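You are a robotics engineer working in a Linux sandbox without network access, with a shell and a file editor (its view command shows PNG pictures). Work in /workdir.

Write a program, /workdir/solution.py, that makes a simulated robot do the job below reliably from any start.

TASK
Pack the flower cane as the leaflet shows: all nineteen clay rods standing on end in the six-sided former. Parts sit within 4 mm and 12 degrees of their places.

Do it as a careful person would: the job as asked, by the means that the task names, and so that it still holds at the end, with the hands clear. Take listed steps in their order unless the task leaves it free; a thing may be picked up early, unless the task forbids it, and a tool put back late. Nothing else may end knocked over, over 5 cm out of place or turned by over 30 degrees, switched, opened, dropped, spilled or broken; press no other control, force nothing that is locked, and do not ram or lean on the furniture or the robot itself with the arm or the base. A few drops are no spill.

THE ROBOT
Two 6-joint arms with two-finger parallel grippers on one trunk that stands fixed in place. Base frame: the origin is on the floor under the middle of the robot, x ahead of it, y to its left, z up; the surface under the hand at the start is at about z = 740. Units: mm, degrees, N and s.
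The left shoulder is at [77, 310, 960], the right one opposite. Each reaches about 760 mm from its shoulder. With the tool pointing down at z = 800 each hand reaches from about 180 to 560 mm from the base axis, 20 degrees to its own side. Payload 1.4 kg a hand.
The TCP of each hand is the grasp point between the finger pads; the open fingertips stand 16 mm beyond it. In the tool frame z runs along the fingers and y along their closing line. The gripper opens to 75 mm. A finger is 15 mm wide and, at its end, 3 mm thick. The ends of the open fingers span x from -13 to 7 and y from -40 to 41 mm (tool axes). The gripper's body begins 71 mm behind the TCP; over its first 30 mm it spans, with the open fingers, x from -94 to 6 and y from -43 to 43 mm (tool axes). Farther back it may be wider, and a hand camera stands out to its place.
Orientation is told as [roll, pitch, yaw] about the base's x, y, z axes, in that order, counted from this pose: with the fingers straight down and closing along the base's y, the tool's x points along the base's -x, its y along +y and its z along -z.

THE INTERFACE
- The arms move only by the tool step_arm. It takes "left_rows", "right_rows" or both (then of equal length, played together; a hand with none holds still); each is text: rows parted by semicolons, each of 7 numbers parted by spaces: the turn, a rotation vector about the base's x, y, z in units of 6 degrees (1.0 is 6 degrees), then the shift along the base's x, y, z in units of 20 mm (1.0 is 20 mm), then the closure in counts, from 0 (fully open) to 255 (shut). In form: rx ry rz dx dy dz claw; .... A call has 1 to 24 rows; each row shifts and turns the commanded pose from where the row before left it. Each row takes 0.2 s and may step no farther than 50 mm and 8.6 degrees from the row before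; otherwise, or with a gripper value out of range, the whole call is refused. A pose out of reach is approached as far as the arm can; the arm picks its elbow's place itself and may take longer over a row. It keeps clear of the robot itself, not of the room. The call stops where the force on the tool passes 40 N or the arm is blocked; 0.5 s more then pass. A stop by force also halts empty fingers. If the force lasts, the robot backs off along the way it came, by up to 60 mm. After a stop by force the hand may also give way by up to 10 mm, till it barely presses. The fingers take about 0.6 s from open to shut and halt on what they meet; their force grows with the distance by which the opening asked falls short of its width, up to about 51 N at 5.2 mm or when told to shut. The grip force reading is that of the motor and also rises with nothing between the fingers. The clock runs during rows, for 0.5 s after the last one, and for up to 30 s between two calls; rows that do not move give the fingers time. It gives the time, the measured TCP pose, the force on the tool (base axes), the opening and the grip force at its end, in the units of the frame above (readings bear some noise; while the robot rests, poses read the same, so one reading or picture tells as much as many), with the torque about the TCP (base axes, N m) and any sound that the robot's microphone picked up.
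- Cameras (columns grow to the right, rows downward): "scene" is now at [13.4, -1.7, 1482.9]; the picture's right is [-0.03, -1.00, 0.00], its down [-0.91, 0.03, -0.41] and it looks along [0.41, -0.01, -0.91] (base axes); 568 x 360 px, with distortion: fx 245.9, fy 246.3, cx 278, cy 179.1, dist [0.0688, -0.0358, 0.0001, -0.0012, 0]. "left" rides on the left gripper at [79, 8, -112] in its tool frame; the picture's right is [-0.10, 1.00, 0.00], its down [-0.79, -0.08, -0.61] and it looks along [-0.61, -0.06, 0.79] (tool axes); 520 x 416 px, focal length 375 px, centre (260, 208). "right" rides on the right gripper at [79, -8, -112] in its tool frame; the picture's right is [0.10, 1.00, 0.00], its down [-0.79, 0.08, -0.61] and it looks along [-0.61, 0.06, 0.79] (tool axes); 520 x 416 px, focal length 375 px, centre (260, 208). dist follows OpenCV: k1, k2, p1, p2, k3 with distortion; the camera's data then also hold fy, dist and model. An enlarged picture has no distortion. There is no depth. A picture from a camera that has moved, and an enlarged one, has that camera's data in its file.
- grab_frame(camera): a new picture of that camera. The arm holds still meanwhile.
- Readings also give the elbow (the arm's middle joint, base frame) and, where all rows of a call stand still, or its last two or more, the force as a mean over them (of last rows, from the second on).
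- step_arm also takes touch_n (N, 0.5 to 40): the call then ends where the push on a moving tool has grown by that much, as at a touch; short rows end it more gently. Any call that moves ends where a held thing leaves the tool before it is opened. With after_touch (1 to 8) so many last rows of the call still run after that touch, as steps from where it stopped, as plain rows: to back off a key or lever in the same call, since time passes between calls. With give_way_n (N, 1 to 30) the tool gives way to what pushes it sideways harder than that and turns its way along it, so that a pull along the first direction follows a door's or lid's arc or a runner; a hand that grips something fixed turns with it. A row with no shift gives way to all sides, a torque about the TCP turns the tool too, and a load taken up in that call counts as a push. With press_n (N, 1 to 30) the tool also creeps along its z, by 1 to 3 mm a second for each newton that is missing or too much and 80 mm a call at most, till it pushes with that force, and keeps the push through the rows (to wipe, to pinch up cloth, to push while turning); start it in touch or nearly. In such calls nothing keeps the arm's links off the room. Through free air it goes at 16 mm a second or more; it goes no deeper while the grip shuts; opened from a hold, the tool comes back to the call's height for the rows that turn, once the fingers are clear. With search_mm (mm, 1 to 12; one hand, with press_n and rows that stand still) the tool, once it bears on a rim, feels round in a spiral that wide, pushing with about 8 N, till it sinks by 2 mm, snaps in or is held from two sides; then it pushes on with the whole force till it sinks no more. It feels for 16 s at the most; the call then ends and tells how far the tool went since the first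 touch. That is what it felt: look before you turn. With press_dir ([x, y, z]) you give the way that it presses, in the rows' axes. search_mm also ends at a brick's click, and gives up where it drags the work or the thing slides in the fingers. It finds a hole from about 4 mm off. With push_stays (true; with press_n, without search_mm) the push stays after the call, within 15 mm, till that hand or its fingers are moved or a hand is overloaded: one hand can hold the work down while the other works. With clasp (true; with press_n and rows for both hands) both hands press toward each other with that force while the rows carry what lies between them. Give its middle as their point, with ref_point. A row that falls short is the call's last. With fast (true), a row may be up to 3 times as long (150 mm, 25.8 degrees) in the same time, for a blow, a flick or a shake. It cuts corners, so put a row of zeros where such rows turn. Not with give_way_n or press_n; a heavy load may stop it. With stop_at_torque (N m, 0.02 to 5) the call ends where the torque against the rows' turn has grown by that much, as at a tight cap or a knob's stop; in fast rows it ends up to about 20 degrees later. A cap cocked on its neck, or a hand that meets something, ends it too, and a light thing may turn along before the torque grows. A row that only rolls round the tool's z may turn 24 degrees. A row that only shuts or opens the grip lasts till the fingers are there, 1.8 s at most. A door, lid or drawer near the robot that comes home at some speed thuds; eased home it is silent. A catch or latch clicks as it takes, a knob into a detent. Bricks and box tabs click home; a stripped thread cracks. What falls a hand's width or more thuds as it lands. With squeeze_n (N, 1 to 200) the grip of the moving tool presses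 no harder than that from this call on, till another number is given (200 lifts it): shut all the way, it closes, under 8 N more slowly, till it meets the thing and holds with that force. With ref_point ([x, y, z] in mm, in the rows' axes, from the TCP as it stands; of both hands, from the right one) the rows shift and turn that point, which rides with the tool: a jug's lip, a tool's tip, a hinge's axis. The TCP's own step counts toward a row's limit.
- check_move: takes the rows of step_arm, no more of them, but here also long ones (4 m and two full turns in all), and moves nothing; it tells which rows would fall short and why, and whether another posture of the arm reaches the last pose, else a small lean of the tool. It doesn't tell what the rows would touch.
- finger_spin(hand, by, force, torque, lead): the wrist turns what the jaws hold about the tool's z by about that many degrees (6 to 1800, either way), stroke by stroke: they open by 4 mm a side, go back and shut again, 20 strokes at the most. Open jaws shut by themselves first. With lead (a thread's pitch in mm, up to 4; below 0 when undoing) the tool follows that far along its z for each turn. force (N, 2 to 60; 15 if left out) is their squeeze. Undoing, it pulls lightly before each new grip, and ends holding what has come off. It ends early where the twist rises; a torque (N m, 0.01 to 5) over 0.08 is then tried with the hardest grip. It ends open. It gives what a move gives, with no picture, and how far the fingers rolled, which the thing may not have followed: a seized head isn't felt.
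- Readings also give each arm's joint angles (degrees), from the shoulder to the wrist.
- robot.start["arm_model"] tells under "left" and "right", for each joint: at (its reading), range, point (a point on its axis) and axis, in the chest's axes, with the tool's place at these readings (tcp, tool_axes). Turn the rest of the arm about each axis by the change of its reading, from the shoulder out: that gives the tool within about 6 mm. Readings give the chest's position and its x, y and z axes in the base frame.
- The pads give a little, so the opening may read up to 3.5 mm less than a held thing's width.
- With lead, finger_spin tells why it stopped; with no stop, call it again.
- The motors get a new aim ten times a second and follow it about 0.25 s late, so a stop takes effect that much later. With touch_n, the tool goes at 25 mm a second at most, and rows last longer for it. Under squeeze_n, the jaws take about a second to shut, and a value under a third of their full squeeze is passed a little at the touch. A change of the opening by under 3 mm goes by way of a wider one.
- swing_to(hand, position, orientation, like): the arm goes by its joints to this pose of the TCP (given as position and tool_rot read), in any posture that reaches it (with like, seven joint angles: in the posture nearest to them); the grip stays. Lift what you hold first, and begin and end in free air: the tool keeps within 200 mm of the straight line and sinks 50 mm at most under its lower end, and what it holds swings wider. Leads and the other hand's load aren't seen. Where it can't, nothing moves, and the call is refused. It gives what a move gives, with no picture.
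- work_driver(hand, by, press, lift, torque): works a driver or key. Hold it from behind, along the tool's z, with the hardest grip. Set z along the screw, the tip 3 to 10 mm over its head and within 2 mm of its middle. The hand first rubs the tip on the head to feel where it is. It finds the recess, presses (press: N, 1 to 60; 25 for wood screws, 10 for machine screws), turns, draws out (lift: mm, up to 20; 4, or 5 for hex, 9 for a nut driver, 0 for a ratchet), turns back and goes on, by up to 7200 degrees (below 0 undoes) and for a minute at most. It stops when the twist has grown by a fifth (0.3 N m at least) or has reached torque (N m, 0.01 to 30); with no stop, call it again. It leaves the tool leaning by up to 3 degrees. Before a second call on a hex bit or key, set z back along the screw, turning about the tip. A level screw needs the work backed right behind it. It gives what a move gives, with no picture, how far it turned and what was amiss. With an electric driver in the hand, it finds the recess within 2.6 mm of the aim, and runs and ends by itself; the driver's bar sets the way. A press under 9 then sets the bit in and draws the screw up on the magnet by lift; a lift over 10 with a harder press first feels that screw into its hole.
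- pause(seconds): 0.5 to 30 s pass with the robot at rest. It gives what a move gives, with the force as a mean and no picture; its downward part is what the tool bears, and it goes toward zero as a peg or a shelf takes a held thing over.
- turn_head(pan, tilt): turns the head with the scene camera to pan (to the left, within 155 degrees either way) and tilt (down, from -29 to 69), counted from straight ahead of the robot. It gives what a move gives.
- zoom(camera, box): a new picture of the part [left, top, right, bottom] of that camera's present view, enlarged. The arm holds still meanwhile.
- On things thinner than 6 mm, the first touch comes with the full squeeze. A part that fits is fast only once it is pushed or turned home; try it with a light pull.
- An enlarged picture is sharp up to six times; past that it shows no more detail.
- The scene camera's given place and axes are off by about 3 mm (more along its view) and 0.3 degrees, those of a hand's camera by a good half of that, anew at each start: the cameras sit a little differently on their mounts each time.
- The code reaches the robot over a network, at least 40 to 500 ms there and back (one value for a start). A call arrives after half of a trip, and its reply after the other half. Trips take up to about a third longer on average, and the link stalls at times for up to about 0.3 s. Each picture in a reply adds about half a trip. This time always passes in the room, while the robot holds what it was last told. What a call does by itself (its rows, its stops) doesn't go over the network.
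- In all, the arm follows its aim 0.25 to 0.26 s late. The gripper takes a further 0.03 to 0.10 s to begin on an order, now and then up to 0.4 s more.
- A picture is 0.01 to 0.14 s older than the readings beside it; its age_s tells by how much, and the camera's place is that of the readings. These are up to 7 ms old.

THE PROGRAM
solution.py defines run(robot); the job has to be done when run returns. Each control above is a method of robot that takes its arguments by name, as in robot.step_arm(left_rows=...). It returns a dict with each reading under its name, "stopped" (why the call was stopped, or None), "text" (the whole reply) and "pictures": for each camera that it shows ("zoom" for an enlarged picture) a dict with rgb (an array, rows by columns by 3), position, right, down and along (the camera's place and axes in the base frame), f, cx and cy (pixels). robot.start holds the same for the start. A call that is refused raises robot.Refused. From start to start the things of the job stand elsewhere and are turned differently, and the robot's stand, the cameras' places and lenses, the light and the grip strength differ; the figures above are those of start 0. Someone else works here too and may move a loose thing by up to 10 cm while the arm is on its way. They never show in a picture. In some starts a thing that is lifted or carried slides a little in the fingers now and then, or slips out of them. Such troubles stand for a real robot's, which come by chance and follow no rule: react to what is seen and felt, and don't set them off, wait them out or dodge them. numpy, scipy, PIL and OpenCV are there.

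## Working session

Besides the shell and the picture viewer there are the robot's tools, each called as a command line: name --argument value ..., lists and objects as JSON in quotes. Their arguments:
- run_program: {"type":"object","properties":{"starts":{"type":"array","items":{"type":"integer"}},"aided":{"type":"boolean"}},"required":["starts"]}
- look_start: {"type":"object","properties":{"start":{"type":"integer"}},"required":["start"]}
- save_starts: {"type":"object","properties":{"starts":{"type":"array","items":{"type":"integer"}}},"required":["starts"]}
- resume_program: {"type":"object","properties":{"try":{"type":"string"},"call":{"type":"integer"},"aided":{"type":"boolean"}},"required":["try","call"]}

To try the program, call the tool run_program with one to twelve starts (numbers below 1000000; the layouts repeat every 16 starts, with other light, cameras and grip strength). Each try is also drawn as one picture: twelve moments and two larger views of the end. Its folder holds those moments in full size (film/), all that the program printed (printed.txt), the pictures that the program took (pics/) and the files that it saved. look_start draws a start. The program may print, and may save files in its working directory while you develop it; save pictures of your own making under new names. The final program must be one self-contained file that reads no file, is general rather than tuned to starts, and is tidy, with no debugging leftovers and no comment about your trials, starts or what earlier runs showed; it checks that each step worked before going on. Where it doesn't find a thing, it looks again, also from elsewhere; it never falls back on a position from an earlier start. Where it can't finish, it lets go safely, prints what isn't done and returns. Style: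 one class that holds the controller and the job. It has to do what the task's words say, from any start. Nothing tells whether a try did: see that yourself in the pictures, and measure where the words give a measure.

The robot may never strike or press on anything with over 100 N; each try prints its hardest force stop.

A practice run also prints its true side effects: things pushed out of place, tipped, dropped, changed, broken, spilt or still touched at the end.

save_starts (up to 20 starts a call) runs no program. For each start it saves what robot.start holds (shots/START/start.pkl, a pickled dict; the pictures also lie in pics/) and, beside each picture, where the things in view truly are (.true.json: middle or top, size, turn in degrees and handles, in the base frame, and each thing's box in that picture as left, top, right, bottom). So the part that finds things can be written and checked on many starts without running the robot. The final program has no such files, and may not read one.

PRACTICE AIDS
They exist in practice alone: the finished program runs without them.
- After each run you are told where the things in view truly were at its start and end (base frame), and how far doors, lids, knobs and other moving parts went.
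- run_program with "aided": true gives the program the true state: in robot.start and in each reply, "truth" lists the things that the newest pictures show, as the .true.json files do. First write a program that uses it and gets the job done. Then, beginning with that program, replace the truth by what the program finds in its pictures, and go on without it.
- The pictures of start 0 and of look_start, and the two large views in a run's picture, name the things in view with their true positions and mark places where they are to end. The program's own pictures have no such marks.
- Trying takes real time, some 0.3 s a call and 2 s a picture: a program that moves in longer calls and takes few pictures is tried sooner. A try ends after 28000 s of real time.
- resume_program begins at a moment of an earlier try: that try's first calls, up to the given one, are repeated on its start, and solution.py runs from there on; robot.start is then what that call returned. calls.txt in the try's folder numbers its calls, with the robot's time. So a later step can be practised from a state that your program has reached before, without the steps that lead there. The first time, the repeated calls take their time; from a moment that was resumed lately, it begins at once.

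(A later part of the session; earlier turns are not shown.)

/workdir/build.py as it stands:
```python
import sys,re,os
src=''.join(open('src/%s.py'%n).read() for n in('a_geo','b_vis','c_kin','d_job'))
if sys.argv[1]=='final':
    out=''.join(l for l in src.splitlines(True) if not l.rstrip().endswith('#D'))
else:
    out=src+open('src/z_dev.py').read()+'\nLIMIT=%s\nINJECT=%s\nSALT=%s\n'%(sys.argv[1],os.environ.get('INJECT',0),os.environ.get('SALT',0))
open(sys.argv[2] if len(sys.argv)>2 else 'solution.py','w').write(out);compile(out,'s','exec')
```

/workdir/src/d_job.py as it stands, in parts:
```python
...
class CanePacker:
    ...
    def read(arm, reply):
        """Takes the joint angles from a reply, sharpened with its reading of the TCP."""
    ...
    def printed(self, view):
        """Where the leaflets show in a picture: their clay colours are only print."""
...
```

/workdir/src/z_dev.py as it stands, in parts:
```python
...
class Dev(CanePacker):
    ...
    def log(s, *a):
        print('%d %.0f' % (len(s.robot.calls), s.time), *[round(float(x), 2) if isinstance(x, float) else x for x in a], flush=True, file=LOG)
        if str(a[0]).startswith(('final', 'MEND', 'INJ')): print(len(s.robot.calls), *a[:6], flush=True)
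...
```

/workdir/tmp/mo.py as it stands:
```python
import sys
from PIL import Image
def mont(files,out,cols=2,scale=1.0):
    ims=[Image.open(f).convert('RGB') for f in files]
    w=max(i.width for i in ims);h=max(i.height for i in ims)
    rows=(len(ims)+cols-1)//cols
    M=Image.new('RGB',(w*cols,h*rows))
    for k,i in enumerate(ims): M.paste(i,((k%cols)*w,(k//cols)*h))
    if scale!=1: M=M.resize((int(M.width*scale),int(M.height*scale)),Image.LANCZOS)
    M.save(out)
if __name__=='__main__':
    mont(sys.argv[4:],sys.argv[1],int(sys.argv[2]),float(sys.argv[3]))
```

```bash
cd /workdir && awk '$1>=395 && $1<=560' runs/024_start209/log.txt | grep -v "glide\|  former\|still held\|travel" | cut -c1-200 | head -150
```

```text
396 943   steer 0 [ 0.73 -1.04 -3.84  0.04 -0.11  0.16]
400 953   steer 1 [-1.25 -1.2  -5.57 -0.33  0.56 -0.12]
404 963   steer 2 [-1.66 -1.36 -5.8  -0.36  0.64 -0.12]
408 973   steer 3 [-2.77 -1.88 -6.25 -0.38  0.76 -0.16]
412 984   steer 4 [-3.39 -2.24 -6.17 -0.5   0.95 -0.12]
416 994   steer 5 [-3.35 -2.24 -6.09 -0.55  1.   -0.11]
416 994   release [ 4.35  2.24 15.68  0.55 -1.    0.11] depth [7.79]
420 1000   placed leaf 0 0.2 18 [4.35 2.24 0.   0.   0.   0.11] dz -0.7
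420 1000    other filler 30 0.71 64 [0.36 3.83 0.   0.   0.   0.21] dz 1.3
422 1006   placed leaf 0 0.06 4 [4.35 2.24 0.   0.   0.   0.11] dz -3.0
424 1011   placed leaf 0 0.21 22 [4.35 2.24 0.   0.   0.   0.11] dz -7.4
429 1029   placed leaf 0 0.18 20 [4.35 2.24 0.   0.   0.   0.11] dz -1.4
431 1036   placed leaf 0 0.15 14 [4.35 2.24 0.   0.   0.   0.11] dz 2.9
434 1042   stray leaf 0.61 57 87 [489.27 -39.97 754.97]
434 1042 MEND repack filler 30 [0.36 3.83 0.   0.   0.21]
434 1042 plan filler 30 left [495.83 -27.46 765.  ] cost 36.0 width 14.4 play 15 False tilt 30
434 1042 MEND filler 30 [0.36 3.83 0.   0.   0.21] left cost 0.7 gap 20.9 [ 0.75 -2.52 12.75] tilt 30
437 1052   steer 0 [ 0.17  1.55 -8.58  0.17  0.19  0.02]
439 1056   steer 1 [-0.09  0.44 -0.75 -0.22  0.06 -0.07]
442 1062   pinched 13.9 [-0.01  0.22 -0.86  0.06  0.19 -0.07]
446 1068   placed filler 30 0.85 58 [0.14 3.85 0.   0.   0.   0.47] dz -0.7
446 1068 MEND repack filler 30 [0.14 3.85 0.   0.   0.47]
446 1068 plan filler 30 left [495.63 -27.55 765.  ] cost 36.0 width 14.4 play 15 False tilt 30
446 1068 MEND filler 30 [0.14 3.85 0.   0.   0.47] left cost 0.7 gap 21.4 [ 0.75 -2.52 12.75] tilt 30
449 1073   steer 0 [ 0.56 -1.36 -5.81 -0.4  -0.07 -0.12]
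451 1077   steer 1 [-0.43  0.76 -0.52  0.08  0.18 -0.11]
454 1083   pinched 13.9 [-0.07  0.03  0.23 -0.14  0.08 -0.11]
458 1088   placed filler 30 0.79 50 [ 0.34  3.89  0.    0.    0.   -0.26] dz -0.4
458 1088 MEND filler 30 [ 0.34  3.89  0.    0.   -0.26] left cost 0.3 gap 0.0 [ 1.26 -2.19 17.75] tilt 30
461 1094   steer 0 [-0.5  -0.35 -7.24 -0.01  0.04  0.13]
464 1101   steer 1 [ 0.5  -0.05 -0.31  0.09 -0.07  0.11]
469 1111   placed filler 30 0.95 71 [ 0.52  3.04  0.    0.    0.   -0.02] dz 0.0
469 1111 TROUBLE no leaf rod can be taken
480 1127 survey [464.94 -49.68] -0.05 12 47 [('leaf', array([ 381.55, -467.49,  746.15]))]
486 1145   stray leaf 0.55 63 87 [486.1  -39.69 756.13]
486 1145 TROUBLE no leaf rod can be taken
497 1163 survey [464.94 -49.68] -0.05 12 48 [('leaf', array([ 381.98, -467.26,  746.15]))]
503 1181   stray leaf 0.71 37 84 [485.44 -38.56 757.33]
503 1181 TROUBLE no leaf rod can be taken
514 1198 survey [464.94 -49.68] -0.05 12 48 [('leaf', array([ 381.66, -467.2 ,  746.15]))]
520 1216   stray leaf 0.87 34 79 [484.56 -32.89 752.37]
520 1216 TROUBLE no leaf rod can be taken
531 1234 survey [464.94 -49.68] -0.05 12 48 [('leaf', array([ 381.75, -466.94,  746.15]))]
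537 1252   stray leaf 0.75 80 90 [484.3  -40.11 758.86]
537 1252 TROUBLE no leaf rod can be taken
547 1268 survey [464.94 -49.68] -0.05 12 48 [('leaf', array([ 381.95, -466.93,  746.15]))]
553 1286   stray leaf 0.66 42 89 [483.73 -40.02 759.27]
553 1286 TROUBLE no leaf rod can be taken
```

View /workdir/runs/024_start209/film.png

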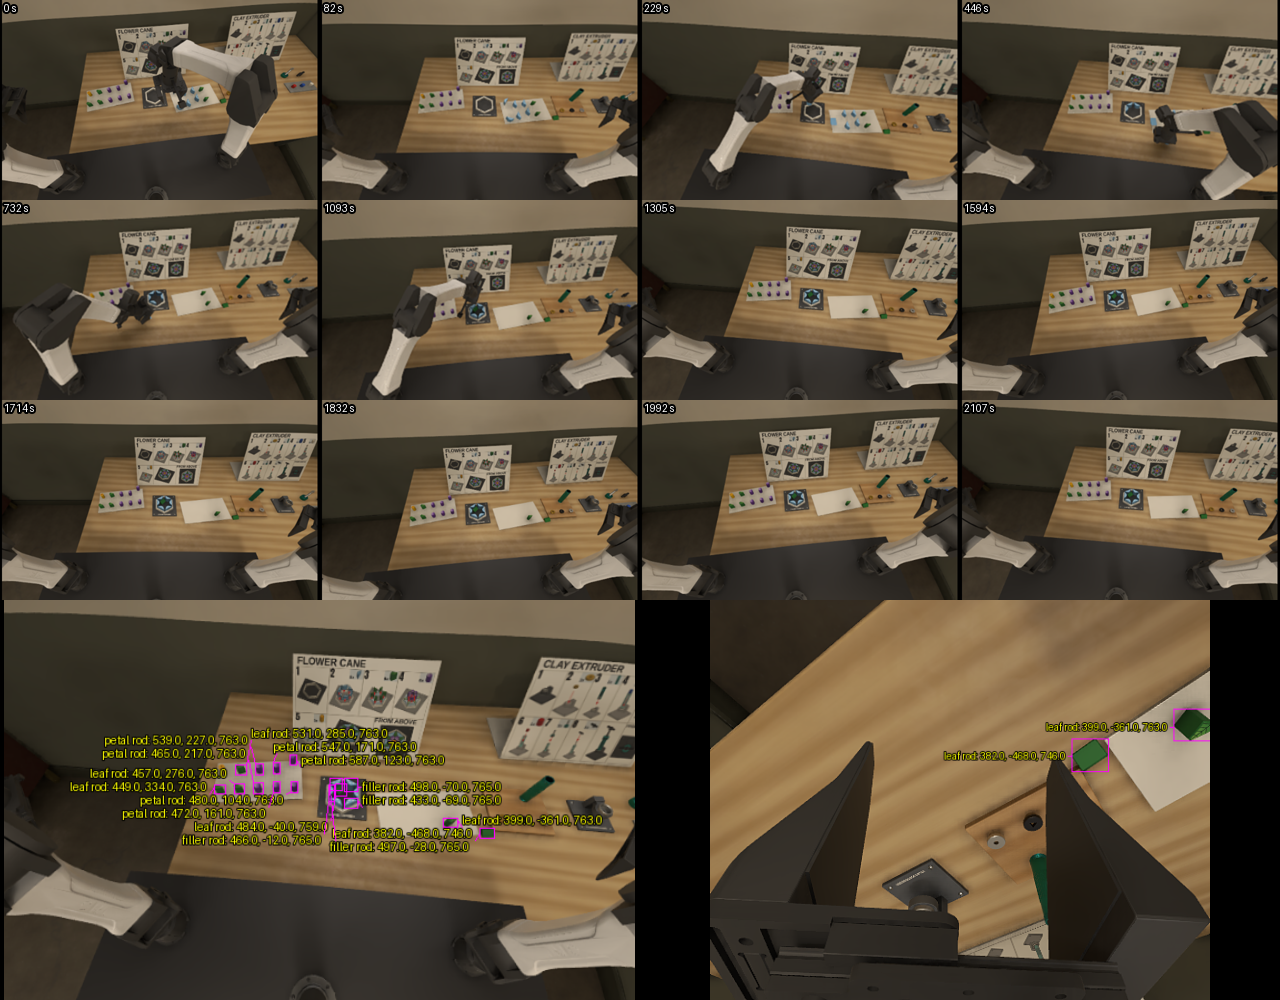

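```bash
cd /workdir && awk '$1>=366 && $1<=421' runs/024_start209/log.txt | cut -c1-220; ls runs/024_start209 | grep dbg_0[34] | sed -n '60,140p' | tr '\n' ' '
```

```text
366 880   still held 0.93 80 0.3 [-0.03  0.12 -0.22  0.05 -0.21  0.01]
366 880   former 1 5 0.91 565 [-0.6   0.58 -0.11  0.    0.02  0.06]
366 880   steer 1 [0.31 0.12 0.73 0.05 0.19 0.09]
367 884     glide [ 0.    1.22  0.58 -1.61  0.    0.  ] [-0.    0.2  -0.61  0.86  0.    0.  ] miss [-0.56  0.    0.06  0.05 -0.08  0.07]
368 884   still held 0.9 77 0.2 [-0.04  0.12 -0.2   0.07 -0.1   0.01]
368 884   former 1 5 0.9 529 [ 0.14  0.19  0.44  0.05 -0.01  0.04]
368 884   entered [ 0.33  0.21 -0.46 -0.12  0.05 -0.1 ]
369 887     glide [ 0.    1.73  1.96 -3.79  0.    0.  ] [ 0. -0. -0.  0.  0.  0.] miss [-0.25 -0.1   0.43 -0.06  0.03  0.09]
370 890     glide [ 0.   -0.02  1.21 -1.21  0.    0.  ] [-0.    1.14 -2.09  1.96  0.   -0.  ] miss [-0.3  -0.39  0.38 -0.02 -0.24  0.08]
371 890   still held 0.86 61 0.6 [-0.16  0.33 -0.5   0.22 -0.13  0.03]
371 890   former 1 8 0.89 466 [-0.17 -0.05  0.13  0.08  0.09  0.07]
371 890   steer 0 [-0.13 -0.36  0.52 -0.11 -0.26  0.13]
371 890   release [ 0.73  0.36  0.48  0.11  0.26 -0.13] depth [11.5]
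375 896   former 1 15 0.87 496 [-0.01 -0.06 -0.02  0.06  0.13 -0.  ]
375 896   placed filler -150 0.79 93 [ 0.11  0.28  0.    0.    0.   -0.08] dz -0.1
375 896 plan leaf 0 right [ 472.59 -351.54  763.  ] cost 1.4 width 26.6 play 15 True tilt 25
375 896   travel 2 2.0 [21.52  9.69]
378 905   fits leaf [(0.91, -85)]
378 905   rod 15 [-1.07 -2.85 -2.05 -0.    0.   -4.59]
378 905 plan leaf 0 right [ 471.91 -353.57  761.39] cost 1.7 width 26.6 play 15 True tilt 25
380 910     glide [ 0.17  0.57  1.58 -3.21 -2.25 -4.43] [-0.68  0.01  0.06 -0.1   1.55  0.05] miss [ 1.34 -0.37  1.12 -0.13 -0.39 -0.03]
381 914     glide [ 0.    1.62  0.9  -2.93  0.    0.  ] [-0.    0.29 -0.66  0.87  0.    0.  ] miss [ 0.08 -0.1  -0.5  -0.04 -0.07 -0.04]
383 917   grip 26.2 26.6
385 921   held 1 1.0 103 [ 0.05 -0.32 -0.35  1.31  0.05 -0.14] gap 26.2
386 922 insert cost 1.5 drop 9.6 room 2.4 [-4.2  0.2] [1. 0.]
386 922   travel 2 2.0 [30. 12.]
389 929   still held 0.85 88 0.4 [-0.03  0.11 -0.14  0.27  0.21  0.21]
389 929   former 1 16 0.9 493 [ 0.16  1.02 -1.11  0.08 -0.1   0.09]
389 929   steer 0 [ 0.96 -1.97 -6.51  0.24 -0.01 -0.31]
390 933     glide [-0.33  0.57  0.51 -1.09  0.24 -0.02] [ 0.65 -1.74  3.15 -3.04 -1.72 -1.7 ] miss [ 0.71  0.31  1.16  0.05 -0.22 -0.25]
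391 933   still held 0.85 88 0.3 [-0.05 -0.07  0.01  0.09  0.11 -0.27]
391 933   former 1 5 0.89 495 [-0.05 -0.47 -0.06  0.04  0.05 -0.03]
391 933   steer 1 [ 0.5  -0.1   1.09  0.08 -0.2  -0.26]
392 936     glide [ 0.    0.57  1.52 -2.29  0.    0.  ] [-0.    1.69 -3.07  3.01  0.    0.  ] miss [-0.41 -0.   -0.01  0.08  0.09 -0.23]
393 936   still held 0.82 75 0.4 [-0.03 -0.14  0.01  0.26  0.    0.16]
393 936   former 1 5 0.89 508 [ 0.13  0.02  0.34  0.07 -0.02 -0.03]
393 936   entered [ 0.22  0.2  -0.32 -0.08 -0.1   0.25]
394 940     glide [ 0.    0.87  1.22 -2.03  0.    0.  ] [ 0. -0. -0.  0.  0.  0.] miss [ 1.54  0.6   1.85  0.24 -0.26 -0.24]
395 943     glide [-0.34  1.45 -1.94  0.18  0.12  0.09] [ 0.59 -1.01  1.81 -1.91 -1.7  -1.64] miss [ 1.43 -1.94 -3.18  0.02 -0.19  0.12]
396 943   still held 0.75 64 0.4 [-0.09  0.07 -0.11  0.19  0.11  0.39]
396 943   former 1 7 0.88 518 [-0.78  0.93 -0.64  0.02  0.11  0.05]
396 943   steer 0 [ 0.73 -1.04 -3.84  0.04 -0.11  0.16]
397 947     glide [-0.14  0.28  0.39 -0.65  0.04  0.33] [ 0.59 -1.61  2.98 -2.98 -1.71 -1.65] miss [-0.94 -0.98 -5.5  -0.11  0.14 -0.15]
398 950     glide [ 0.    0.22  0.87 -0.91  0.    0.  ] [ 0.   -1.54  3.03 -3.   -0.   -0.  ] miss [-1.81 -1.29 -6.03 -0.29  0.52 -0.11]
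399 953     glide [ 0.    0.53  0.37 -0.3   0.    0.  ] [ 0.   -1.2   2.36 -2.17 -0.   -0.  ] miss [-1.49 -1.18 -5.95 -0.34  0.62 -0.12]
400 953   still held 0.81 69 0.3 [-0.05 -0.06 -0.03  0.15  0.06  0.33]
400 953   former 1 6 0.83 486 [ 0.29 -0.02  0.36  0.03 -0.09 -0.01]
400 953   steer 1 [-1.25 -1.2  -5.57 -0.33  0.56 -0.12]
401 957     glide [ 0.    0.68 -0.03 -0.    0.    0.  ] [ 0.   -1.2   2.36 -2.17 -0.   -0.  ] miss [-0.99 -1.09 -5.22 -0.27  0.45 -0.12]
402 960     glide [ 0.    0.57  0.1  -0.15  0.    0.  ] [ 0.   -1.2   2.36 -2.17 -0.   -0.  ] miss [-2.16 -1.7  -5.96 -0.31  0.53 -0.13]
403 963     glide [ 0.    0.39  0.62 -0.39  0.    0.  ] [ 0.   -1.2   2.36 -2.17 -0.   -0.  ] miss [-1.58 -1.41 -5.5  -0.38  0.66 -0.12]
404 963   still held 0.75 64 1.1 [-0.22 -0.89  0.51 -0.18  0.05  0.45]
404 963   former 1 5 0.83 490 [-0.08  0.07 -0.33  0.03 -0.02  0.  ]
404 963   steer 2 [-1.66 -1.36 -5.8  -0.36  0.64 -0.12]
405 967     glide [ 0.    0.69 -0.    0.05  0.    0.  ] [ 0.   -1.2   2.36 -2.16 -0.   -0.  ] miss [-2.23 -1.65 -6.27 -0.38  0.68 -0.12]
406 970     glide [ 0.    0.61  0.27 -0.09  0.    0.  ] [ 0.   -1.2   2.36 -2.16 -0.   -0.  ] miss [-1.85 -1.51 -6.39 -0.37  0.65 -0.13]
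407 973     glide [ 0.    0.68  0.15 -0.08  0.    0.  ] [ 0.   -1.2   2.36 -2.16 -0.   -0.  ] miss [-2.59 -1.84 -6.15 -0.4   0.72 -0.12]
408 973   still held 0.84 71 0.2 [-0.05  0.17 -0.19 -0.19  0.02  0.03]
408 973   former 1 5 0.84 491 [-0.23  0.01 -0.08  0.03  0.07 -0.06]
408 973   steer 3 [-2.77 -1.88 -6.25 -0.38  0.76 -0.16]
409 977     glide [ 0.    0.54  0.37 -0.06  0.    0.  ] [ 0.   -1.2   2.36 -2.16 -0.   -0.  ] miss [-2.84 -1.97 -6.52 -0.4   0.79 -0.17]
410 980     glide [ 0.    0.57  0.39 -0.07  0.    0.  ] [ 0.   -1.2   2.36 -2.16 -0.   -0.  ] miss [-3.09 -2.1  -6.51 -0.48  0.95 -0.17]
411 984     glide [0.   0.71 0.1  0.26 0.   0.  ] [ 0.   -1.2   2.36 -2.16 -0.   -0.  ] miss [-3.52 -2.32 -6.14 -0.48  0.96 -0.17]
412 984   still held 0.81 70 0.3 [ 0.    0.17 -0.18 -0.28 -0.1   0.04]
412 984   former 1 5 0.81 479 [ 0.14  0.05 -0.04 -0.03 -0.02  0.06]
412 984   steer 4 [-3.39 -2.24 -6.17 -0.5   0.95 -0.12]
413 988     glide [0.   0.6  0.22 0.26 0.   0.  ] [ 0.   -1.2   2.36 -2.16 -0.   -0.  ] miss [-3.06 -2.09 -6.31 -0.41  0.76 -0.12]
414 991     glide [ 0.    0.47  0.53 -0.12  0.    0.  ] [ 0.   -1.2   2.36 -2.16 -0.   -0.  ] miss [-3.41 -2.28 -6.1  -0.49  0.9  -0.12]
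415 994     glide [0.   0.53 0.34 0.16 0.   0.  ] [ 0.   -1.2   2.36 -2.16 -0.   -0.  ] miss [-3.32 -2.3  -6.07 -0.54  1.   -0.13]
416 994   still held 0.79 68 0.5 [ 0.04  0.11 -0.11 -0.38 -0.3  -0.02]
416 994   former 1 5 0.81 481 [-0.03  0.04 -0.02 -0.01 -0.01  0.03]
416 994   steer 5 [-3.35 -2.24 -6.09 -0.55  1.   -0.11]
416 994   release [ 4.35  2.24 15.68  0.55 -1.    0.11] depth [7.79]
420 1000   former 1 19 0.66 342 [0.2  0.5  0.23 0.01 0.07 0.11]
420 1000   placed leaf 0 0.2 18 [4.35 2.24 0.   0.   0.   0.11] dz -0.7
420 1000    other filler 30 0.71 64 [0.36 3.83 0.   0.   0.   0.21] dz 1.3
420 1000   travel 1 14.0 [30. 30.]
```

```bash
cd /workdir && cat tmp/t_rel2.py; cat > tmp/t_seat.py <<'EOF'
import glob,re,sys,numpy as np
np.set_printoptions(precision=2,suppress=True,linewidth=200)
num=lambda s:np.array([float(x) for x in re.findall(r'-?\d+\.?\d*(?:e-?\d+)?',s)])
rows=[]
for f in sorted(sum([glob.glob('runs/%s_start*/log.txt'%r)+glob.glob('runs/%s_start*/printed.txt'%r) for r in sys.argv[1:]],[])):
    kind=None;L=open(f).read().splitlines();st=[];gl=[]
    for i,l in enumerate(L):
        w=l.split()
        if len(w)<3: continue
        if w[2]=='plan':kind=w[3];ang=w[4];tilt=w[-1]
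        if w[2]=='entered':st=[];gl=[]
        if w[2]=='glide':gl.append(num(l.split('miss')[1]))
        if w[2]=='steer':st.append(num(l.split('steer')[1])[1:])
        if w[2]=='release':
            pl=[x for x in L[i:i+30] if ' placed '+kind in x]
            rows.append((f[5:18],w[0],kind,ang,tilt,len(st),len(gl),gl[0],gl[1],st[0],st[-1],num(pl[0].split('[')[1].split(']')[0]) if pl else np.zeros(6)))
for k in ('filler','leaf','petal','centre'):
    R=[r for r in rows if r[2]==k];print(k,len(R),'turns',np.bincount([r[5] for r in R]))
    for n,i in (('low',7),('seat',8),('first',9),('last',10),('placed',11)):
        A=np.array([r[i] for r in R]);print('  ',n,A.mean(0),A.std(0),np.abs(A).max(0))
    for r in R:
        if r[5]>=5 or abs(r[10][2])>2.2: print('     ',*r[:7],r[7][:3],r[8][:3],r[9][:3],r[10][:3],r[11])
EOF
python tmp/t_seat.py 023 024
```

```text
import sys,re,glob,numpy as np
np.set_printoptions(precision=1,suppress=True,linewidth=200)
rows={}
def vec(s): return np.array(re.search(r'\[([^\]]*)\]',s).group(1).split(),float)
for f in sorted(sum([glob.glob(f'runs/{r}_start*/log.txt') for r in sys.argv[1:]],[])):
    rel=None; tries=0; steers=0; last=None
    for l in open(f):
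        if ' plan ' in l: tries=0; tilt=l.split()[-1]; side=l.split()[5]; width=float(re.search(r'width ([\d.]+)',l).group(1))
        if 'insert cost' in l: tries+=1; steers=0; room=float(re.search(r'room ([-\d.]+)',l).group(1))
        if 'entered' in l: steers=0
        if ' steer ' in l: steers+=1
        if ' release ' in l: rel=vec(l)
        if ' placed ' in l and rel is not None:
            w=l.split(); rows.setdefault(w[3],[]).append((f[14:17],w[4],side,tilt,width,tries,steers,room,rel,vec(l),float(w[5]))); rel=None
for k,v in rows.items():
    R=np.array([r[8] for r in v]); P=np.array([r[9] for r in v])
    print(k,len(v),'rel mean',R.mean(0),'sd',R.std(0),'placed mean',P.mean(0),'sd',P.std(0),'tries',np.bincount([r[5] for r in v]),'steers',np.bincount([r[6] for r in v]))
    for r in v:
        if r[9][0]<-1.0 or abs(r[9][5])>4 or r[10]<.55 or np.abs(r[9][3:5]).max()>1: print('   ',*r)
    if k in('leaf','petal'):
        for lo,hi in((-9,0),(0,.5),(.5,1),(1,1.5),(1.5,9)):
            m=(R[:,0]>=lo)&(R[:,0]<hi); print('  rel',lo,hi,m.sum(),np.sort(P[m,0]))
filler 96 turns [ 0 47 38  6  3  0  2]
   low [ 0.13  0.08  0.59 -0.01 -0.04 -0.03] [0.67 0.83 1.15 0.24 0.15 0.14] [2.64 2.46 5.09 0.73 0.45 0.32]
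   seat [ 0.45  0.02  0.1  -0.   -0.02  0.  ] [0.57 0.81 0.81 0.15 0.14 0.15] [1.59 2.83 2.38 0.42 0.38 0.5 ]
   first [ 0.47 -0.    0.08 -0.02  0.02 -0.01] [0.57 0.85 0.86 0.28 0.15 0.19] [1.96 3.18 2.46 2.14 0.39 1.24]
   last [ 0.3  -0.    0.07  0.02 -0.02 -0.02] [0.38 0.42 0.69 0.2  0.2  0.31] [1.75 1.54 1.85 0.75 0.76 0.96]
   placed [ 0.23 -0.06  0.    0.    0.   -0.02] [0.37 0.54 0.   0.   0.   0.35] [1.48 1.69 0.   0.   0.   1.39]
      023_start195/ 114 filler -30 45 6 17 [0.41 0.76 2.94] [ 0.96 -0.55  0.63] [ 1.68 -3.18 -1.85] [ 0.97 -1.09 -1.85] [ 0.   -1.64  0.    0.    0.   -0.16]
      024_start218/ 202 filler -30 25 6 17 [0.02 0.52 0.91] [ 0.38 -1.4  -0.94] [-0.02 -1.24 -1.15] [ 1.75 -1.54 -0.78] [-0.74  0.73 -0.    0.    0.   -1.39]
leaf 90 turns [ 0 56 28  3  0  2  1]
   low [ 0.12 -0.05  0.37 -0.   -0.02 -0.01] [0.74 0.64 1.21 0.21 0.14 0.13] [2.36 2.32 4.57 0.5  0.34 0.33]
   seat [ 0.92 -0.11  0.03  0.01 -0.05 -0.03] [0.56 0.71 1.1  0.17 0.13 0.15] [2.46 1.94 3.97 0.5  0.39 0.35]
   first [ 0.95 -0.05 -0.02  0.04 -0.04 -0.03] [0.47 0.72 1.14 0.2  0.15 0.15] [2.45 1.75 4.06 0.63 0.44 0.38]
   last [ 0.75  0.04  0.02  0.01 -0.04 -0.06] [0.6  0.54 0.95 0.22 0.22 0.2 ] [3.35 2.24 6.09 0.63 1.   0.68]
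   placed [-0.28  0.14  0.    0.    0.   -0.01] [1.14 0.68 0.   0.   0.   1.08] [5.29 2.33 0.   0.   0.   5.53]
      024_start208/ 437 leaf -60 15 5 14 [-0.12  2.32  2.  ] [ 1.84 -1.01 -0.32] [ 1.85 -0.75 -0.32] [ 2.2  -0.15  1.72] [-1.25 -0.15  0.    0.    0.    0.19]
      024_start209/ 416 leaf 0 25 6 17 [1.54 0.6  1.85] [ 1.43 -1.94 -3.18] [ 0.73 -1.04 -3.84] [-3.35 -2.24 -6.09] [4.35 2.24 0.   0.   0.   0.11]
      024_start219/ 505 leaf -60 10 5 13 [ 0.12 -0.97  0.24] [ 1.39 -1.12 -1.98] [ 1.01 -1.22 -1.68] [2.1  0.58 0.39] [-1.07 -0.74 -0.    0.    0.    0.22]
petal 84 turns [ 0 65 16  3]
   low [ 0.04 -0.09  0.49 -0.03  0.01 -0.  ] [0.52 0.7  0.99 0.19 0.18 0.15] [1.31 1.89 3.66 0.53 0.46 0.38]
   seat [ 1.    0.07 -0.02 -0.01 -0.08  0.01] [0.48 0.65 0.73 0.14 0.16 0.13] [2.42 1.77 2.51 0.44 0.5  0.31]
   first [ 1.06  0.06 -0.01 -0.02 -0.11 -0.01] [0.44 0.72 0.76 0.25 0.19 0.22] [2.57 1.99 2.34 0.9  0.58 0.8 ]
   last [ 0.96  0.05  0.04 -0.   -0.1  -0.03] [0.35 0.52 0.58 0.24 0.19 0.22] [2.16 1.13 1.41 0.9  0.58 0.8 ]
   placed [ 0.37 -0.    0.    0.    0.    0.13] [0.9  0.78 0.   0.   0.   1.76] [ 2.83  1.71  0.    0.    0.   13.75]
centre 13 turns [ 0 11  2]
   low [ 0.28 -0.26  0.93  0.03 -0.12  0.  ] [0.6  0.43 1.11 0.1  0.18 0.14] [1.34 1.19 3.44 0.21 0.34 0.24]
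   seat [ 0.24 -0.05  0.25  0.05  0.02 -0.01] [0.61 0.78 0.74 0.14 0.1  0.14] [1.42 2.42 1.11 0.42 0.21 0.25]
   first [ 0.1  -0.11  0.33  0.04  0.02 -0.02] [0.68 0.78 0.74 0.13 0.11 0.15] [1.12 2.2  1.31 0.34 0.19 0.23]
   last [ 0.06 -0.12  0.29  0.03  0.03 -0.03] [0.63 0.37 0.72 0.08 0.11 0.15] [1.12 0.93 1.31 0.19 0.19 0.23]
   placed [  0.24   0.24   0.     0.     0.   -34.52] [ 0.69  0.6   0.    0.    0.   21.6 ] [ 1.54  1.32  0.    0.    0.   74.74]
```

```bash
cd /workdir && awk '$1>=985' runs/024_start208/log.txt | grep -v "glide\|  former\|still held\|travel" | cut -c1-200 | head -90
```

```text
left joints allow a turn about the tool's z of: [150.0, -90.0]
chest position: [-0.1, 0.2, 960.1]
chest axes: [[1.0, 0.0, 0.0], [0.0, 1.0, 0.0], [0.0, 0.0, 1.0]]
head pan, tilt: [0.0, 57.1]
stopped in row 5 (left hand): the held thing left the tool; the commanded pose is now the measured one
chest position: [-0.1, 0.2, 960.1]
chest axes: [[1.0, 0.0, 0.0001], [0.0, 1.0, 0.0], [-0.0001, 0.0, 1.0]]
head pan, tilt: [5.9, 55.0]
heard: thud
stopped in row 8 (right hand): the held thing left the tool; the commanded pose is now the measured one
987 2343   grip 19.0 19.3
989 2346   held 1 1.0 92 [ 0.69  0.07 -0.81 -0.37 -0.71  0.57] gap 19.0
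990 2348 insert cost 0.4 drop 11.0 room 1.6 [-1.  0.] [2. 0.]
992 2353   steer 0 [ 0.21  4.18 -8.7  -0.02  0.38  0.47]
994 2357   steer 1 [ 1.79  1.01  0.6   0.12 -0.16  0.22]
998 2367   steer 2 [ 0.41 -1.39 -0.47  0.04 -0.16 -0.01]
1000 2370   steer 3 [ 0.34 -0.82 -0.54 -0.   -0.15 -0.07]
1002 2374   entered [ 0.72  0.23  0.89  0.11 -0.25  0.08]
1005 2381   steer 0 [ 1.23  0.71 -0.59  0.23 -0.15  0.25]
1005 2381   release [ 0.77 -0.71 11.55 -0.23  0.15 -0.25] depth [9.17]
1009 2387   placed petal 150 0.67 59 [-1.26  0.62  0.    0.    0.    1.75] dz 0.1
1009 2387 MEND petal 150 [-1.26  0.62  0.    0.    1.75] right cost 0.6 gap 45.5 [ 8.85  2.98 10.96] tilt 10
1012 2392   steer 0 [ 0.59 -1.46 -7.35 -0.2  -0.06  0.45]
1014 2396   steer 1 [-0.32 -0.12 -0.63 -0.13 -0.04 -0.04]
1018 2410   pinched 33.1 [ 0.56  1.31 -0.34  0.25 -0.27 -0.01]
1022 2416   placed petal 150 0.72 64 [ 0.86  0.64  0.    0.    0.   -0.01] dz 0.0
1022 2416 plan petal -90 right [523.96  74.35 763.  ] cost 1.8 width 19.3 play 15 True tilt 35
1024 2423   fits petal [(0.8, -58)]
1024 2423   rod 12 [ 0.14  2.52  0.77  0.   -0.    2.45]
1024 2423 plan petal -90 right [524.05  76.35 763.58] cost 2.0 width 19.3 play 15 True tilt 35
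1029 2434   grip 19.0 19.3
1031 2438   held 1 0.99 99 [ 0.63  0.05 -0.75 -0.55 -0.84 -0.05] gap 19.0
1032 2439 insert cost 1.2 drop 9.2 room 0.9 [ 0.4 -0. ] [2. 0.]
1034 2443   steer 0 [-0.86  1.86 -7.73 -0.2  -0.01 -0.14]
1038 2454   steer 1 [ 0.07 -0.32  0.02  0.04 -0.22 -0.04]
1040 2457   entered [-0.11  0.36 -0.06 -0.11  0.05  0.07]
1044 2464   held 1 0.85 61 [ 0.53 -0.03 -0.6  -0.15  0.58  0.33] gap 19.0
1044 2464   steer 0 [ 1.73  1.49  0.39  0.63 -0.53 -0.12]
1047 2468   held 1 0.84 62 [ 0.01 -0.08 -0.04  0.28  0.21 -0.55] gap 19.0
1047 2468   steer 1 [ 0.79  0.8   0.02  0.68  0.3  -0.22]
1047 2468   release [ 1.21 -0.8   9.22 -0.68 -0.3   0.22] depth [7.64]
1051 2475   placed petal -90 0.73 58 [ 1.19 -0.    0.    0.    0.    0.13] dz 0.6
1051 2475 plan petal -150 left [501.74 126.24 763.  ] cost 3.6 width 19.3 play 15 True tilt 40
1056 2492   fits petal [(0.63, -80)]
1056 2492   askew 1.0 63 2 [504.43 127.33 760.91]
1056 2492   rod 16 [   2.69    1.09   -2.09   -2.05    1.4  -113.34]
1056 2492 plan petal -150 left [503.28 127.2  761.61] cost 5.9 width 19.3 play 15 True tilt 40
1059 2503   fits petal [(0.68, 166)]
1059 2503   rod 15 [-1.43  1.71 -0.46  0.   -0.   -0.39]
1059 2503 plan petal -150 left [501.85 128.91 761.15] cost 3.4 width 19.3 play 15 True tilt 40
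1064 2515   grip 19.2 19.3
1066 2518   held 5 0.89 42 [ 0.09  0.49 -0.84 -0.65  3.63  2.61] gap 19.2
1067 2519 insert cost 1.9 drop 10.8 room 1.0 [0.  0.2] [2.  0.2]
1069 2525   steer 0 [ 1.64  2.38 -5.16 -0.53 -0.35  0.09]
1072 2532   steer 1 [ 1.02  0.88  0.24 -0.22 -0.22  0.06]
1076 2542   steer 2 [ 0.97 -1.58  0.03 -0.14 -0.19 -0.13]
1080 2552   steer 3 [ 1.16 -1.13 -0.1   0.11 -0.2  -0.03]
1082 2556   steer 4 [ 1.66  0.22  2.37  0.09 -0.08  0.15]
1084 2560   entered [-1.19  1.   -1.34 -0.08  0.07 -0.18]
1087 2566   steer 0 [ 1.63  0.06  0.53 -0.06 -0.04 -0.17]
1087 2566   release [ 0.37  0.14 10.31  0.06  0.04  0.17] depth [9.04]
1091 2573   placed petal -150 0.28 19 [0.37 0.14 0.   0.   0.   0.17] dz 0.8
1091 2573    other filler -90 0.96 55 [0.56 1.09 0.   0.   0.   0.43] dz 0.3
1091 2573    other petal -90 0.82 59 [1.11 1.22 0.   0.   0.   0.19] dz 0.3
1093 2579   placed petal -150 0.33 22 [0.37 0.14 0.   0.   0.   0.17] dz 0.9
1095 2585   placed petal -150 0.34 23 [0.37 0.14 0.   0.   0.   0.17] dz 0.3
1100 2604   placed petal -150 0.19 13 [0.37 0.14 0.   0.   0.   0.17] dz 0.6
1102 2611   placed petal -150 0.3 21 [0.37 0.14 0.   0.   0.   0.17] dz 0.6
1105 2617   stray petal 0.63 37 38 [512.22 -97.24 764.64]
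1105 2617 TROUBLE no petal rod can be taken
1115 2633 survey [519.57 -97.97] 0.08 1 52 []
1123 2653   stray petal 0.6 38 36 [ 517.23 -107.02  762.62]
1129 2674   stray petal 0.4 32 75 [508.93 -94.12 783.99]
1176 2786 TROUBLE a petal rod isn't found
1186 2794 survey [519.57 -97.97] 0.08 1 52 []
1194 2817   stray petal 0.58 38 35 [511.92 -97.37 763.69]
1194 2817 TROUBLE no petal rod can be taken
1205 2834 survey [519.57 -97.97] 0.08 1 52 []
1211 2850   stray petal 0.66 42 36 [511.83 -97.54 764.14]
1211 2850 TROUBLE no petal rod can be taken
1221 2865 survey [519.57 -97.97] 0.08 1 52 []
1229 2885   stray petal 0.62 39 36 [ 516.79 -106.94  763.24]
1229 2885 TROUBLE no petal rod can be taken
1240 2903 survey [519.57 -97.97] 0.08 1 53 []
1246 2919   stray petal 0.62 39 36 [ 517.54 -107.04  761.98]
1298 3051 TROUBLE a petal rod isn't found
1308 3059 survey [519.57 -97.97] 0.08 1 53 []
1314 3075   stray petal 0.63 42 37 [512.68 -96.23 762.94]
1314 3075 TROUBLE no petal rod can be taken
1324 3090 survey [519.57 -97.97] 0.08 1 52 []
```

View /workdir/runs/024_start208/film.png

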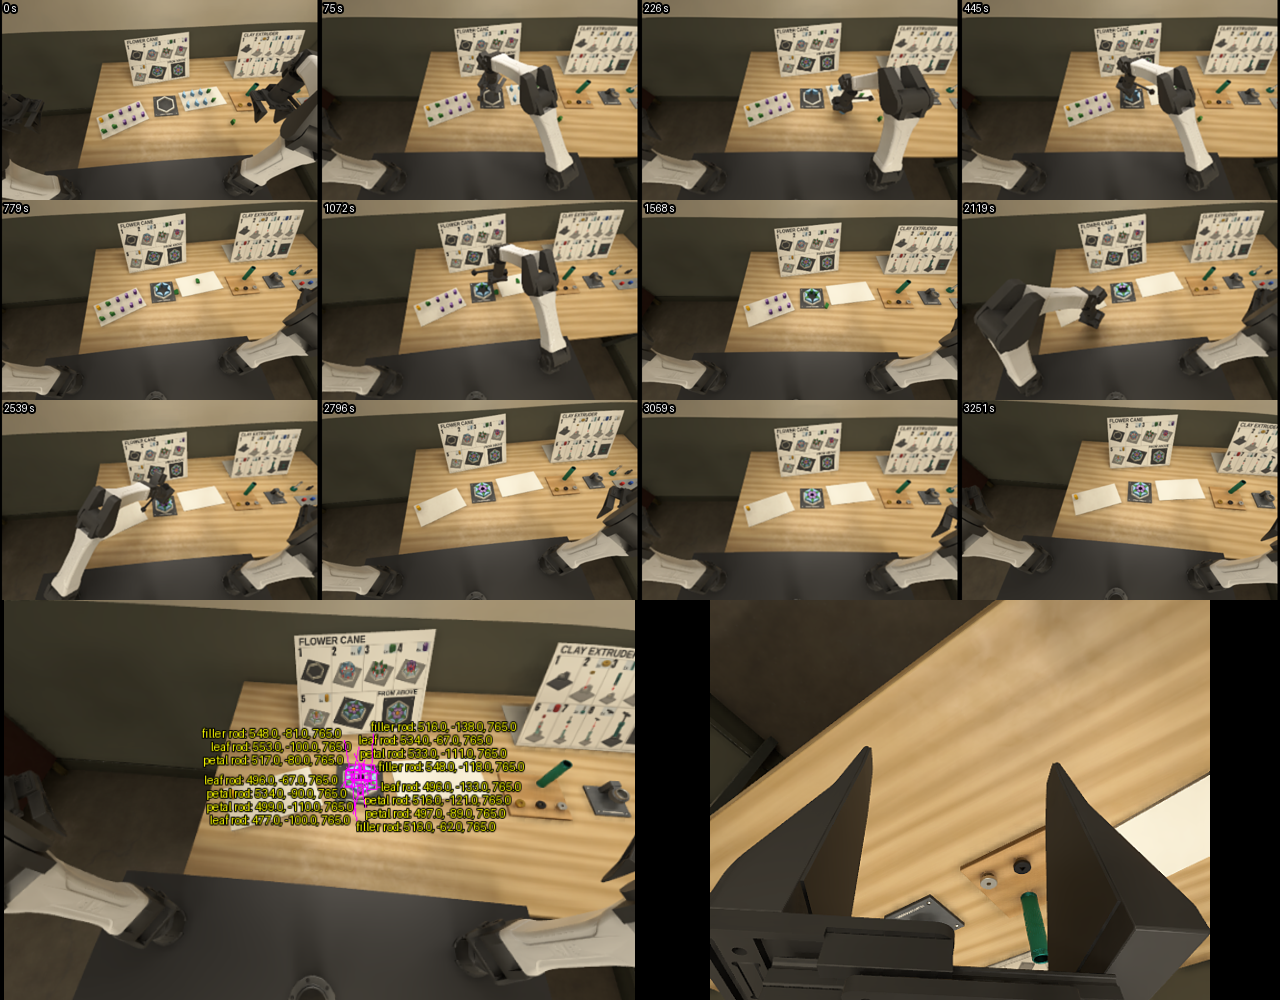

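```bash
cd /workdir && ls runs/024_start208 | grep "dbg_10[5-9]" | tr '\n' ' '; awk '$1>=1051 && $1<=1067' runs/024_start208/log.txt | cut -c1-200; d=runs/024_start208; python tmp/mo.py tmp/m.png 2 1.2 $d/dbg_1056_* $d/dbg_1059_* $d/dbg_1066_* $(ls $d/dbg_1091_* | tail -1)
```

```text
dbg_1051_240.jpg dbg_1051_241.jpg dbg_1056_242.jpg dbg_1059_243.jpg dbg_1066_244.jpg dbg_1069_245.jpg dbg_1072_246.jpg dbg_1076_247.jpg dbg_1080_248.jpg dbg_1082_249.jpg dbg_1084_250.jpg dbg_1087_251.jpg dbg_1091_252.jpg dbg_1091_253.jpg dbg_1093_254.jpg dbg_1093_255.jpg dbg_1095_256.jpg dbg_1095_257.jpg 1051 2475   former 1 18 0.81 879 [ 0.22 -1.05 -0.17 -0.04  0.02 -0.04]
1051 2475   placed petal -90 0.73 58 [ 1.19 -0.    0.    0.    0.    0.13] dz 0.6
1051 2475 plan petal -150 left [501.74 126.24 763.  ] cost 3.6 width 19.3 play 15 True tilt 40
1051 2475   travel 1 9.8 [25.79 30.  ]
1053 2484   travel 1 1.6 [30.   14.86]
1056 2492   fits petal [(0.63, -80)]
1056 2492   askew 1.0 63 2 [504.43 127.33 760.91]
1056 2492   rod 16 [   2.69    1.09   -2.09   -2.05    1.4  -113.34]
1056 2492 plan petal -150 left [503.28 127.2  761.61] cost 5.9 width 19.3 play 15 True tilt 40
1056 2492   travel 2 2.0 [15.89 10.51]
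1059 2503   fits petal [(0.68, 166)]
1059 2503   rod 15 [-1.43  1.71 -0.46  0.   -0.   -0.39]
1059 2503 plan petal -150 left [501.85 128.91 761.15] cost 3.4 width 19.3 play 15 True tilt 40
1061 2508     glide [ 0.33  0.76  0.57 -0.53 -0.16 -0.79] [-0.49 -1.42  2.21 -2.26  1.37  0.69] miss [ 0.34  0.09 -1.28 -0.03 -0.23 -0.02]
1062 2511     glide [ 0.    1.37  0.84 -2.17  0.    0.  ] [-0.    0.21 -0.41  0.69  0.   -0.  ] miss [ 0.32  0.24  0.76  0.06 -0.22 -0.01]
1064 2515   grip 19.2 19.3
1066 2518   held 5 0.89 42 [ 0.09  0.49 -0.84 -0.65  3.63  2.61] gap 19.2
1067 2519 insert cost 1.9 drop 10.8 room 1.0 [0.  0.2] [2.  0.2]
1067 2519   travel 2 2.0 [30. 12.]
```

View /workdir/tmp/m.png

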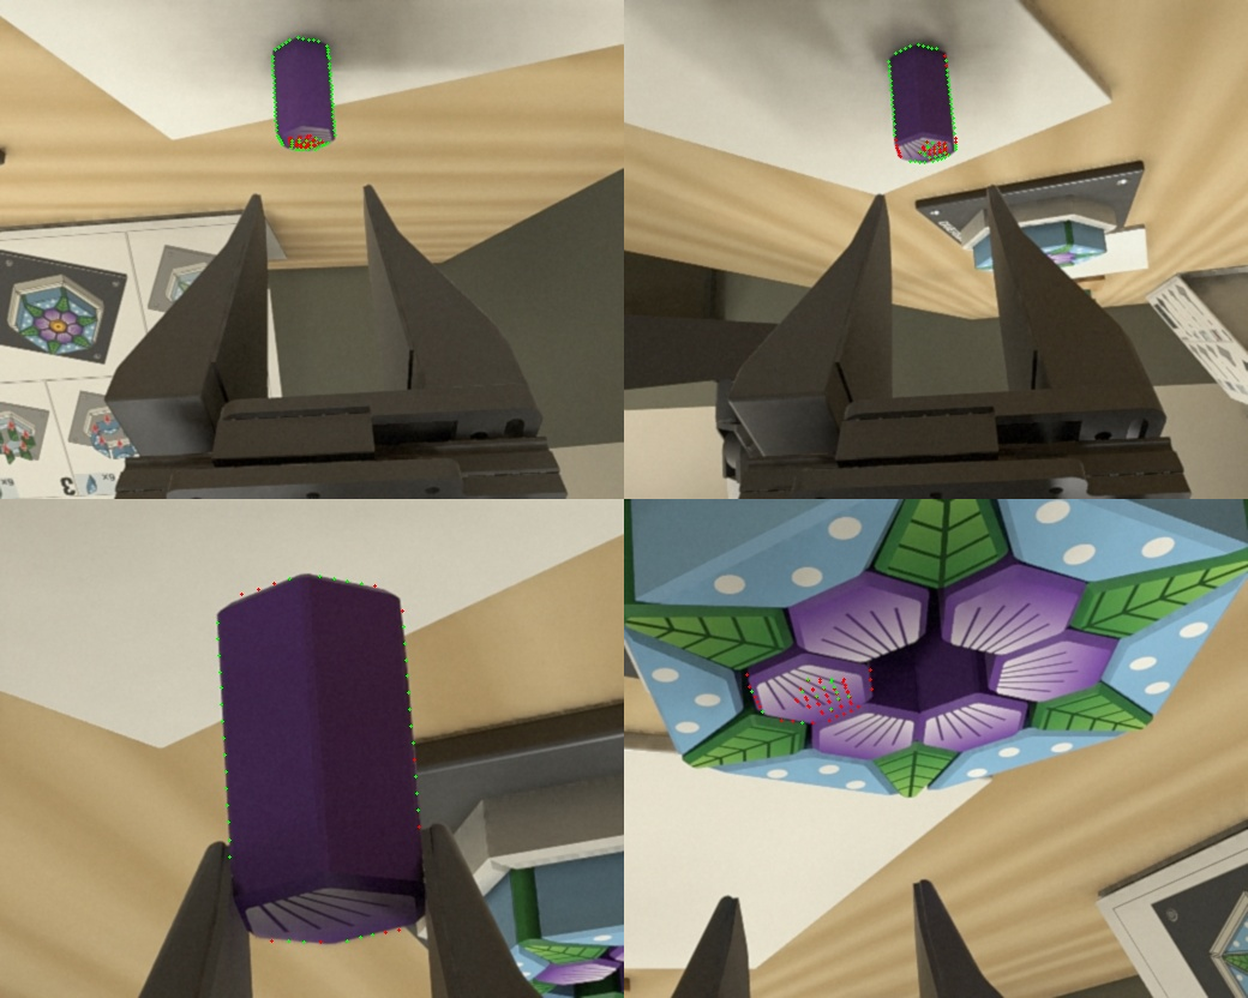

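```bash
cd /workdir && cat tmp/t_insp.py; ls runs/024_start208/pics | head -5; ls runs/024_start208/pics | wc -l; du -sh runs; df -h /workdir | tail -1
```

```text
import sys
exec(open('tmp/t_pack.py').read().split("if __name__=='__main__':\n  for run")[0])
for run in sys.argv[1:]:
    st,calls,sn=load('runs/'+run);print(run);prev=set()
    for n,snap in sn:
        if calls[n][0]!='zoom':continue
        j=job_at(st,calls,n,snap)
        if any(a.held for a in j.arms):continue
        j.log=lambda *a:0
        arm=[a for a in j.arms if a.side==calls[n][1]['camera']][0]
        was=[s.rod.sure for s in j.packed()]
        un=j.inspect(arm,j.packed())
        for s,w in zip(j.packed(),was):
            if (j.fault(s)>1 and s.rod.sure) or (w and not s.rod.sure): print('  ',n+1,s.kind,round(heading(s.place)),w,s.rod.sure,np.array(j.offset(s)).round(1))
000_left.json
000_left.png
000_right.json
000_right.png
000_scene.json
914
3.9G	runs
/dev/vda        252G  5.6G   76G   7% /
```

```bash
cd /workdir && cat tmp/t_pack.py | head -50
```

```text
import sys,glob,os
os.system('python build.py 19 tmp/sol.py');exec(open('tmp/sol.py').read())
exec(open('tmp/t_true.py').read().split("exec(open('tmp/sol.py').read())")[1].split("if __name__")[0])
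from PIL import Image
def load(run):
    st,calls,mv,sn=pickle.load(open(run+'/log.pkl','rb'))
    files={c:sorted(glob.glob(run+'/pics/*_%s.png'%c),key=lambda f:int(os.path.basename(f).split('_')[0])) for c in('zoom','left','right','scene')}
    for c in('left','right','scene'): files[c]=files[c][1:]
    for name,k,r in calls:
        for c,p in r.get('pictures',{}).items(): p['file']=files[c].pop(0)
    return st,calls,sn
class Fake:
    Refused=KeyError
    def __init__(s,st,calls,n): s.start=st;s.all=calls;s.calls=calls[:n]
    def zoom(s,**k):
        r=dict(s.all[len(s.calls)][2]);s.calls=s.all[:len(s.calls)+1]
        r['pictures']={c:dict(p,rgb=np.array(Image.open(p['file']).convert('RGB'))) for c,p in r['pictures'].items()};return r
    grab_frame=zoom
def job_at(st,calls,n,snap):
    j=Dev.__new__(Dev);j.__dict__.update(pickle.loads(snap));j.robot=Fake(st,calls,n);j.snaps=[];j.draw=lambda *a:0
    j.__dict__.setdefault('setbacks',0);j.__dict__.setdefault('misses',[])
    for a in j.arms:a.__dict__.setdefault('failures',[])
    j.snapshot=lambda:0
    return j
if __name__=='__main__':
  for run in sorted(glob.glob('runs/%s*'%sys.argv[1])):
    st,calls,sn=load(run);print(run);prev=set();F=former_of(calls,pickle.loads(sn[-1][1])['former']);errs=[];nuns=0
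    for n,snap in sn:
        if calls[n][0]!='zoom':continue
        j=job_at(st,calls,n,snap)
        if any(a.held for a in j.arms):continue
        now={i for i,s in enumerate(j.slots) if s.rod}
        for i in now: j.slots[i].rod.sure=i in prev;j.slots[i].rod.mends=0
        arm=[a for a in j.arms if a.side==calls[n][1]['camera']][0];L=[];j.log=lambda *a:L.append(a);t0=time.time()
        un=j.inspect(arm,j.packed())
        for i in sorted(now):
            s=j.slots[i];tr=[t for t in calls[n][2].get('truth') or [] if s.kind in t['name'] and np.linalg.norm(t['centre'][:2]-(F@s.place)[:2,3])<10]
            o=np.array(j.offset(s))[[0,1,3,4]];t=None
            if tr: t=np.r_[carry(invert(F@s.place),np.array(tr[0]['centre'],float))[:2],tr[0]['tilt'],(tr[0]['yaw']-heading(F@s.place)+180)%360-180]
            if t is not None and s.rod.sure and not any(s is u for u in un): errs.append(o-t)
            if not s.rod.sure or j.fault(s)>1 or (t is not None and (np.abs(o-t)/[1.5,1.5,4,4]).max()>1):
                print('  ',n,s.kind,round(heading(s.place)),'new' if i not in prev else '','sure' if s.rod.sure else 'UNSURE',o.round(1),'true',t if t is None else t.round(1),'fault %.1f'%j.fault(s),[l[3:5]+l[6:] for l in L if l[1:3]==(s.kind,round(heading(s.place)))])
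                if j.fault(s)>1 and s.kind!='centre' and s.rod.sure:
                    c,a,g,gap=j.plan_pinch(s);print('      pinch %.1f'%c,a.side,(invert(j.former@s.place)@g)[:3,3],'tilt %.0f gap %.0f'%(np.degrees(np.arcsin(-g[2,0])),gap),'tamp %.1f'%j.plan_tamp(s)[0])
        prev=now
    print(' err mean',np.mean(errs,0),'std',np.std(errs,0),len(errs))
```

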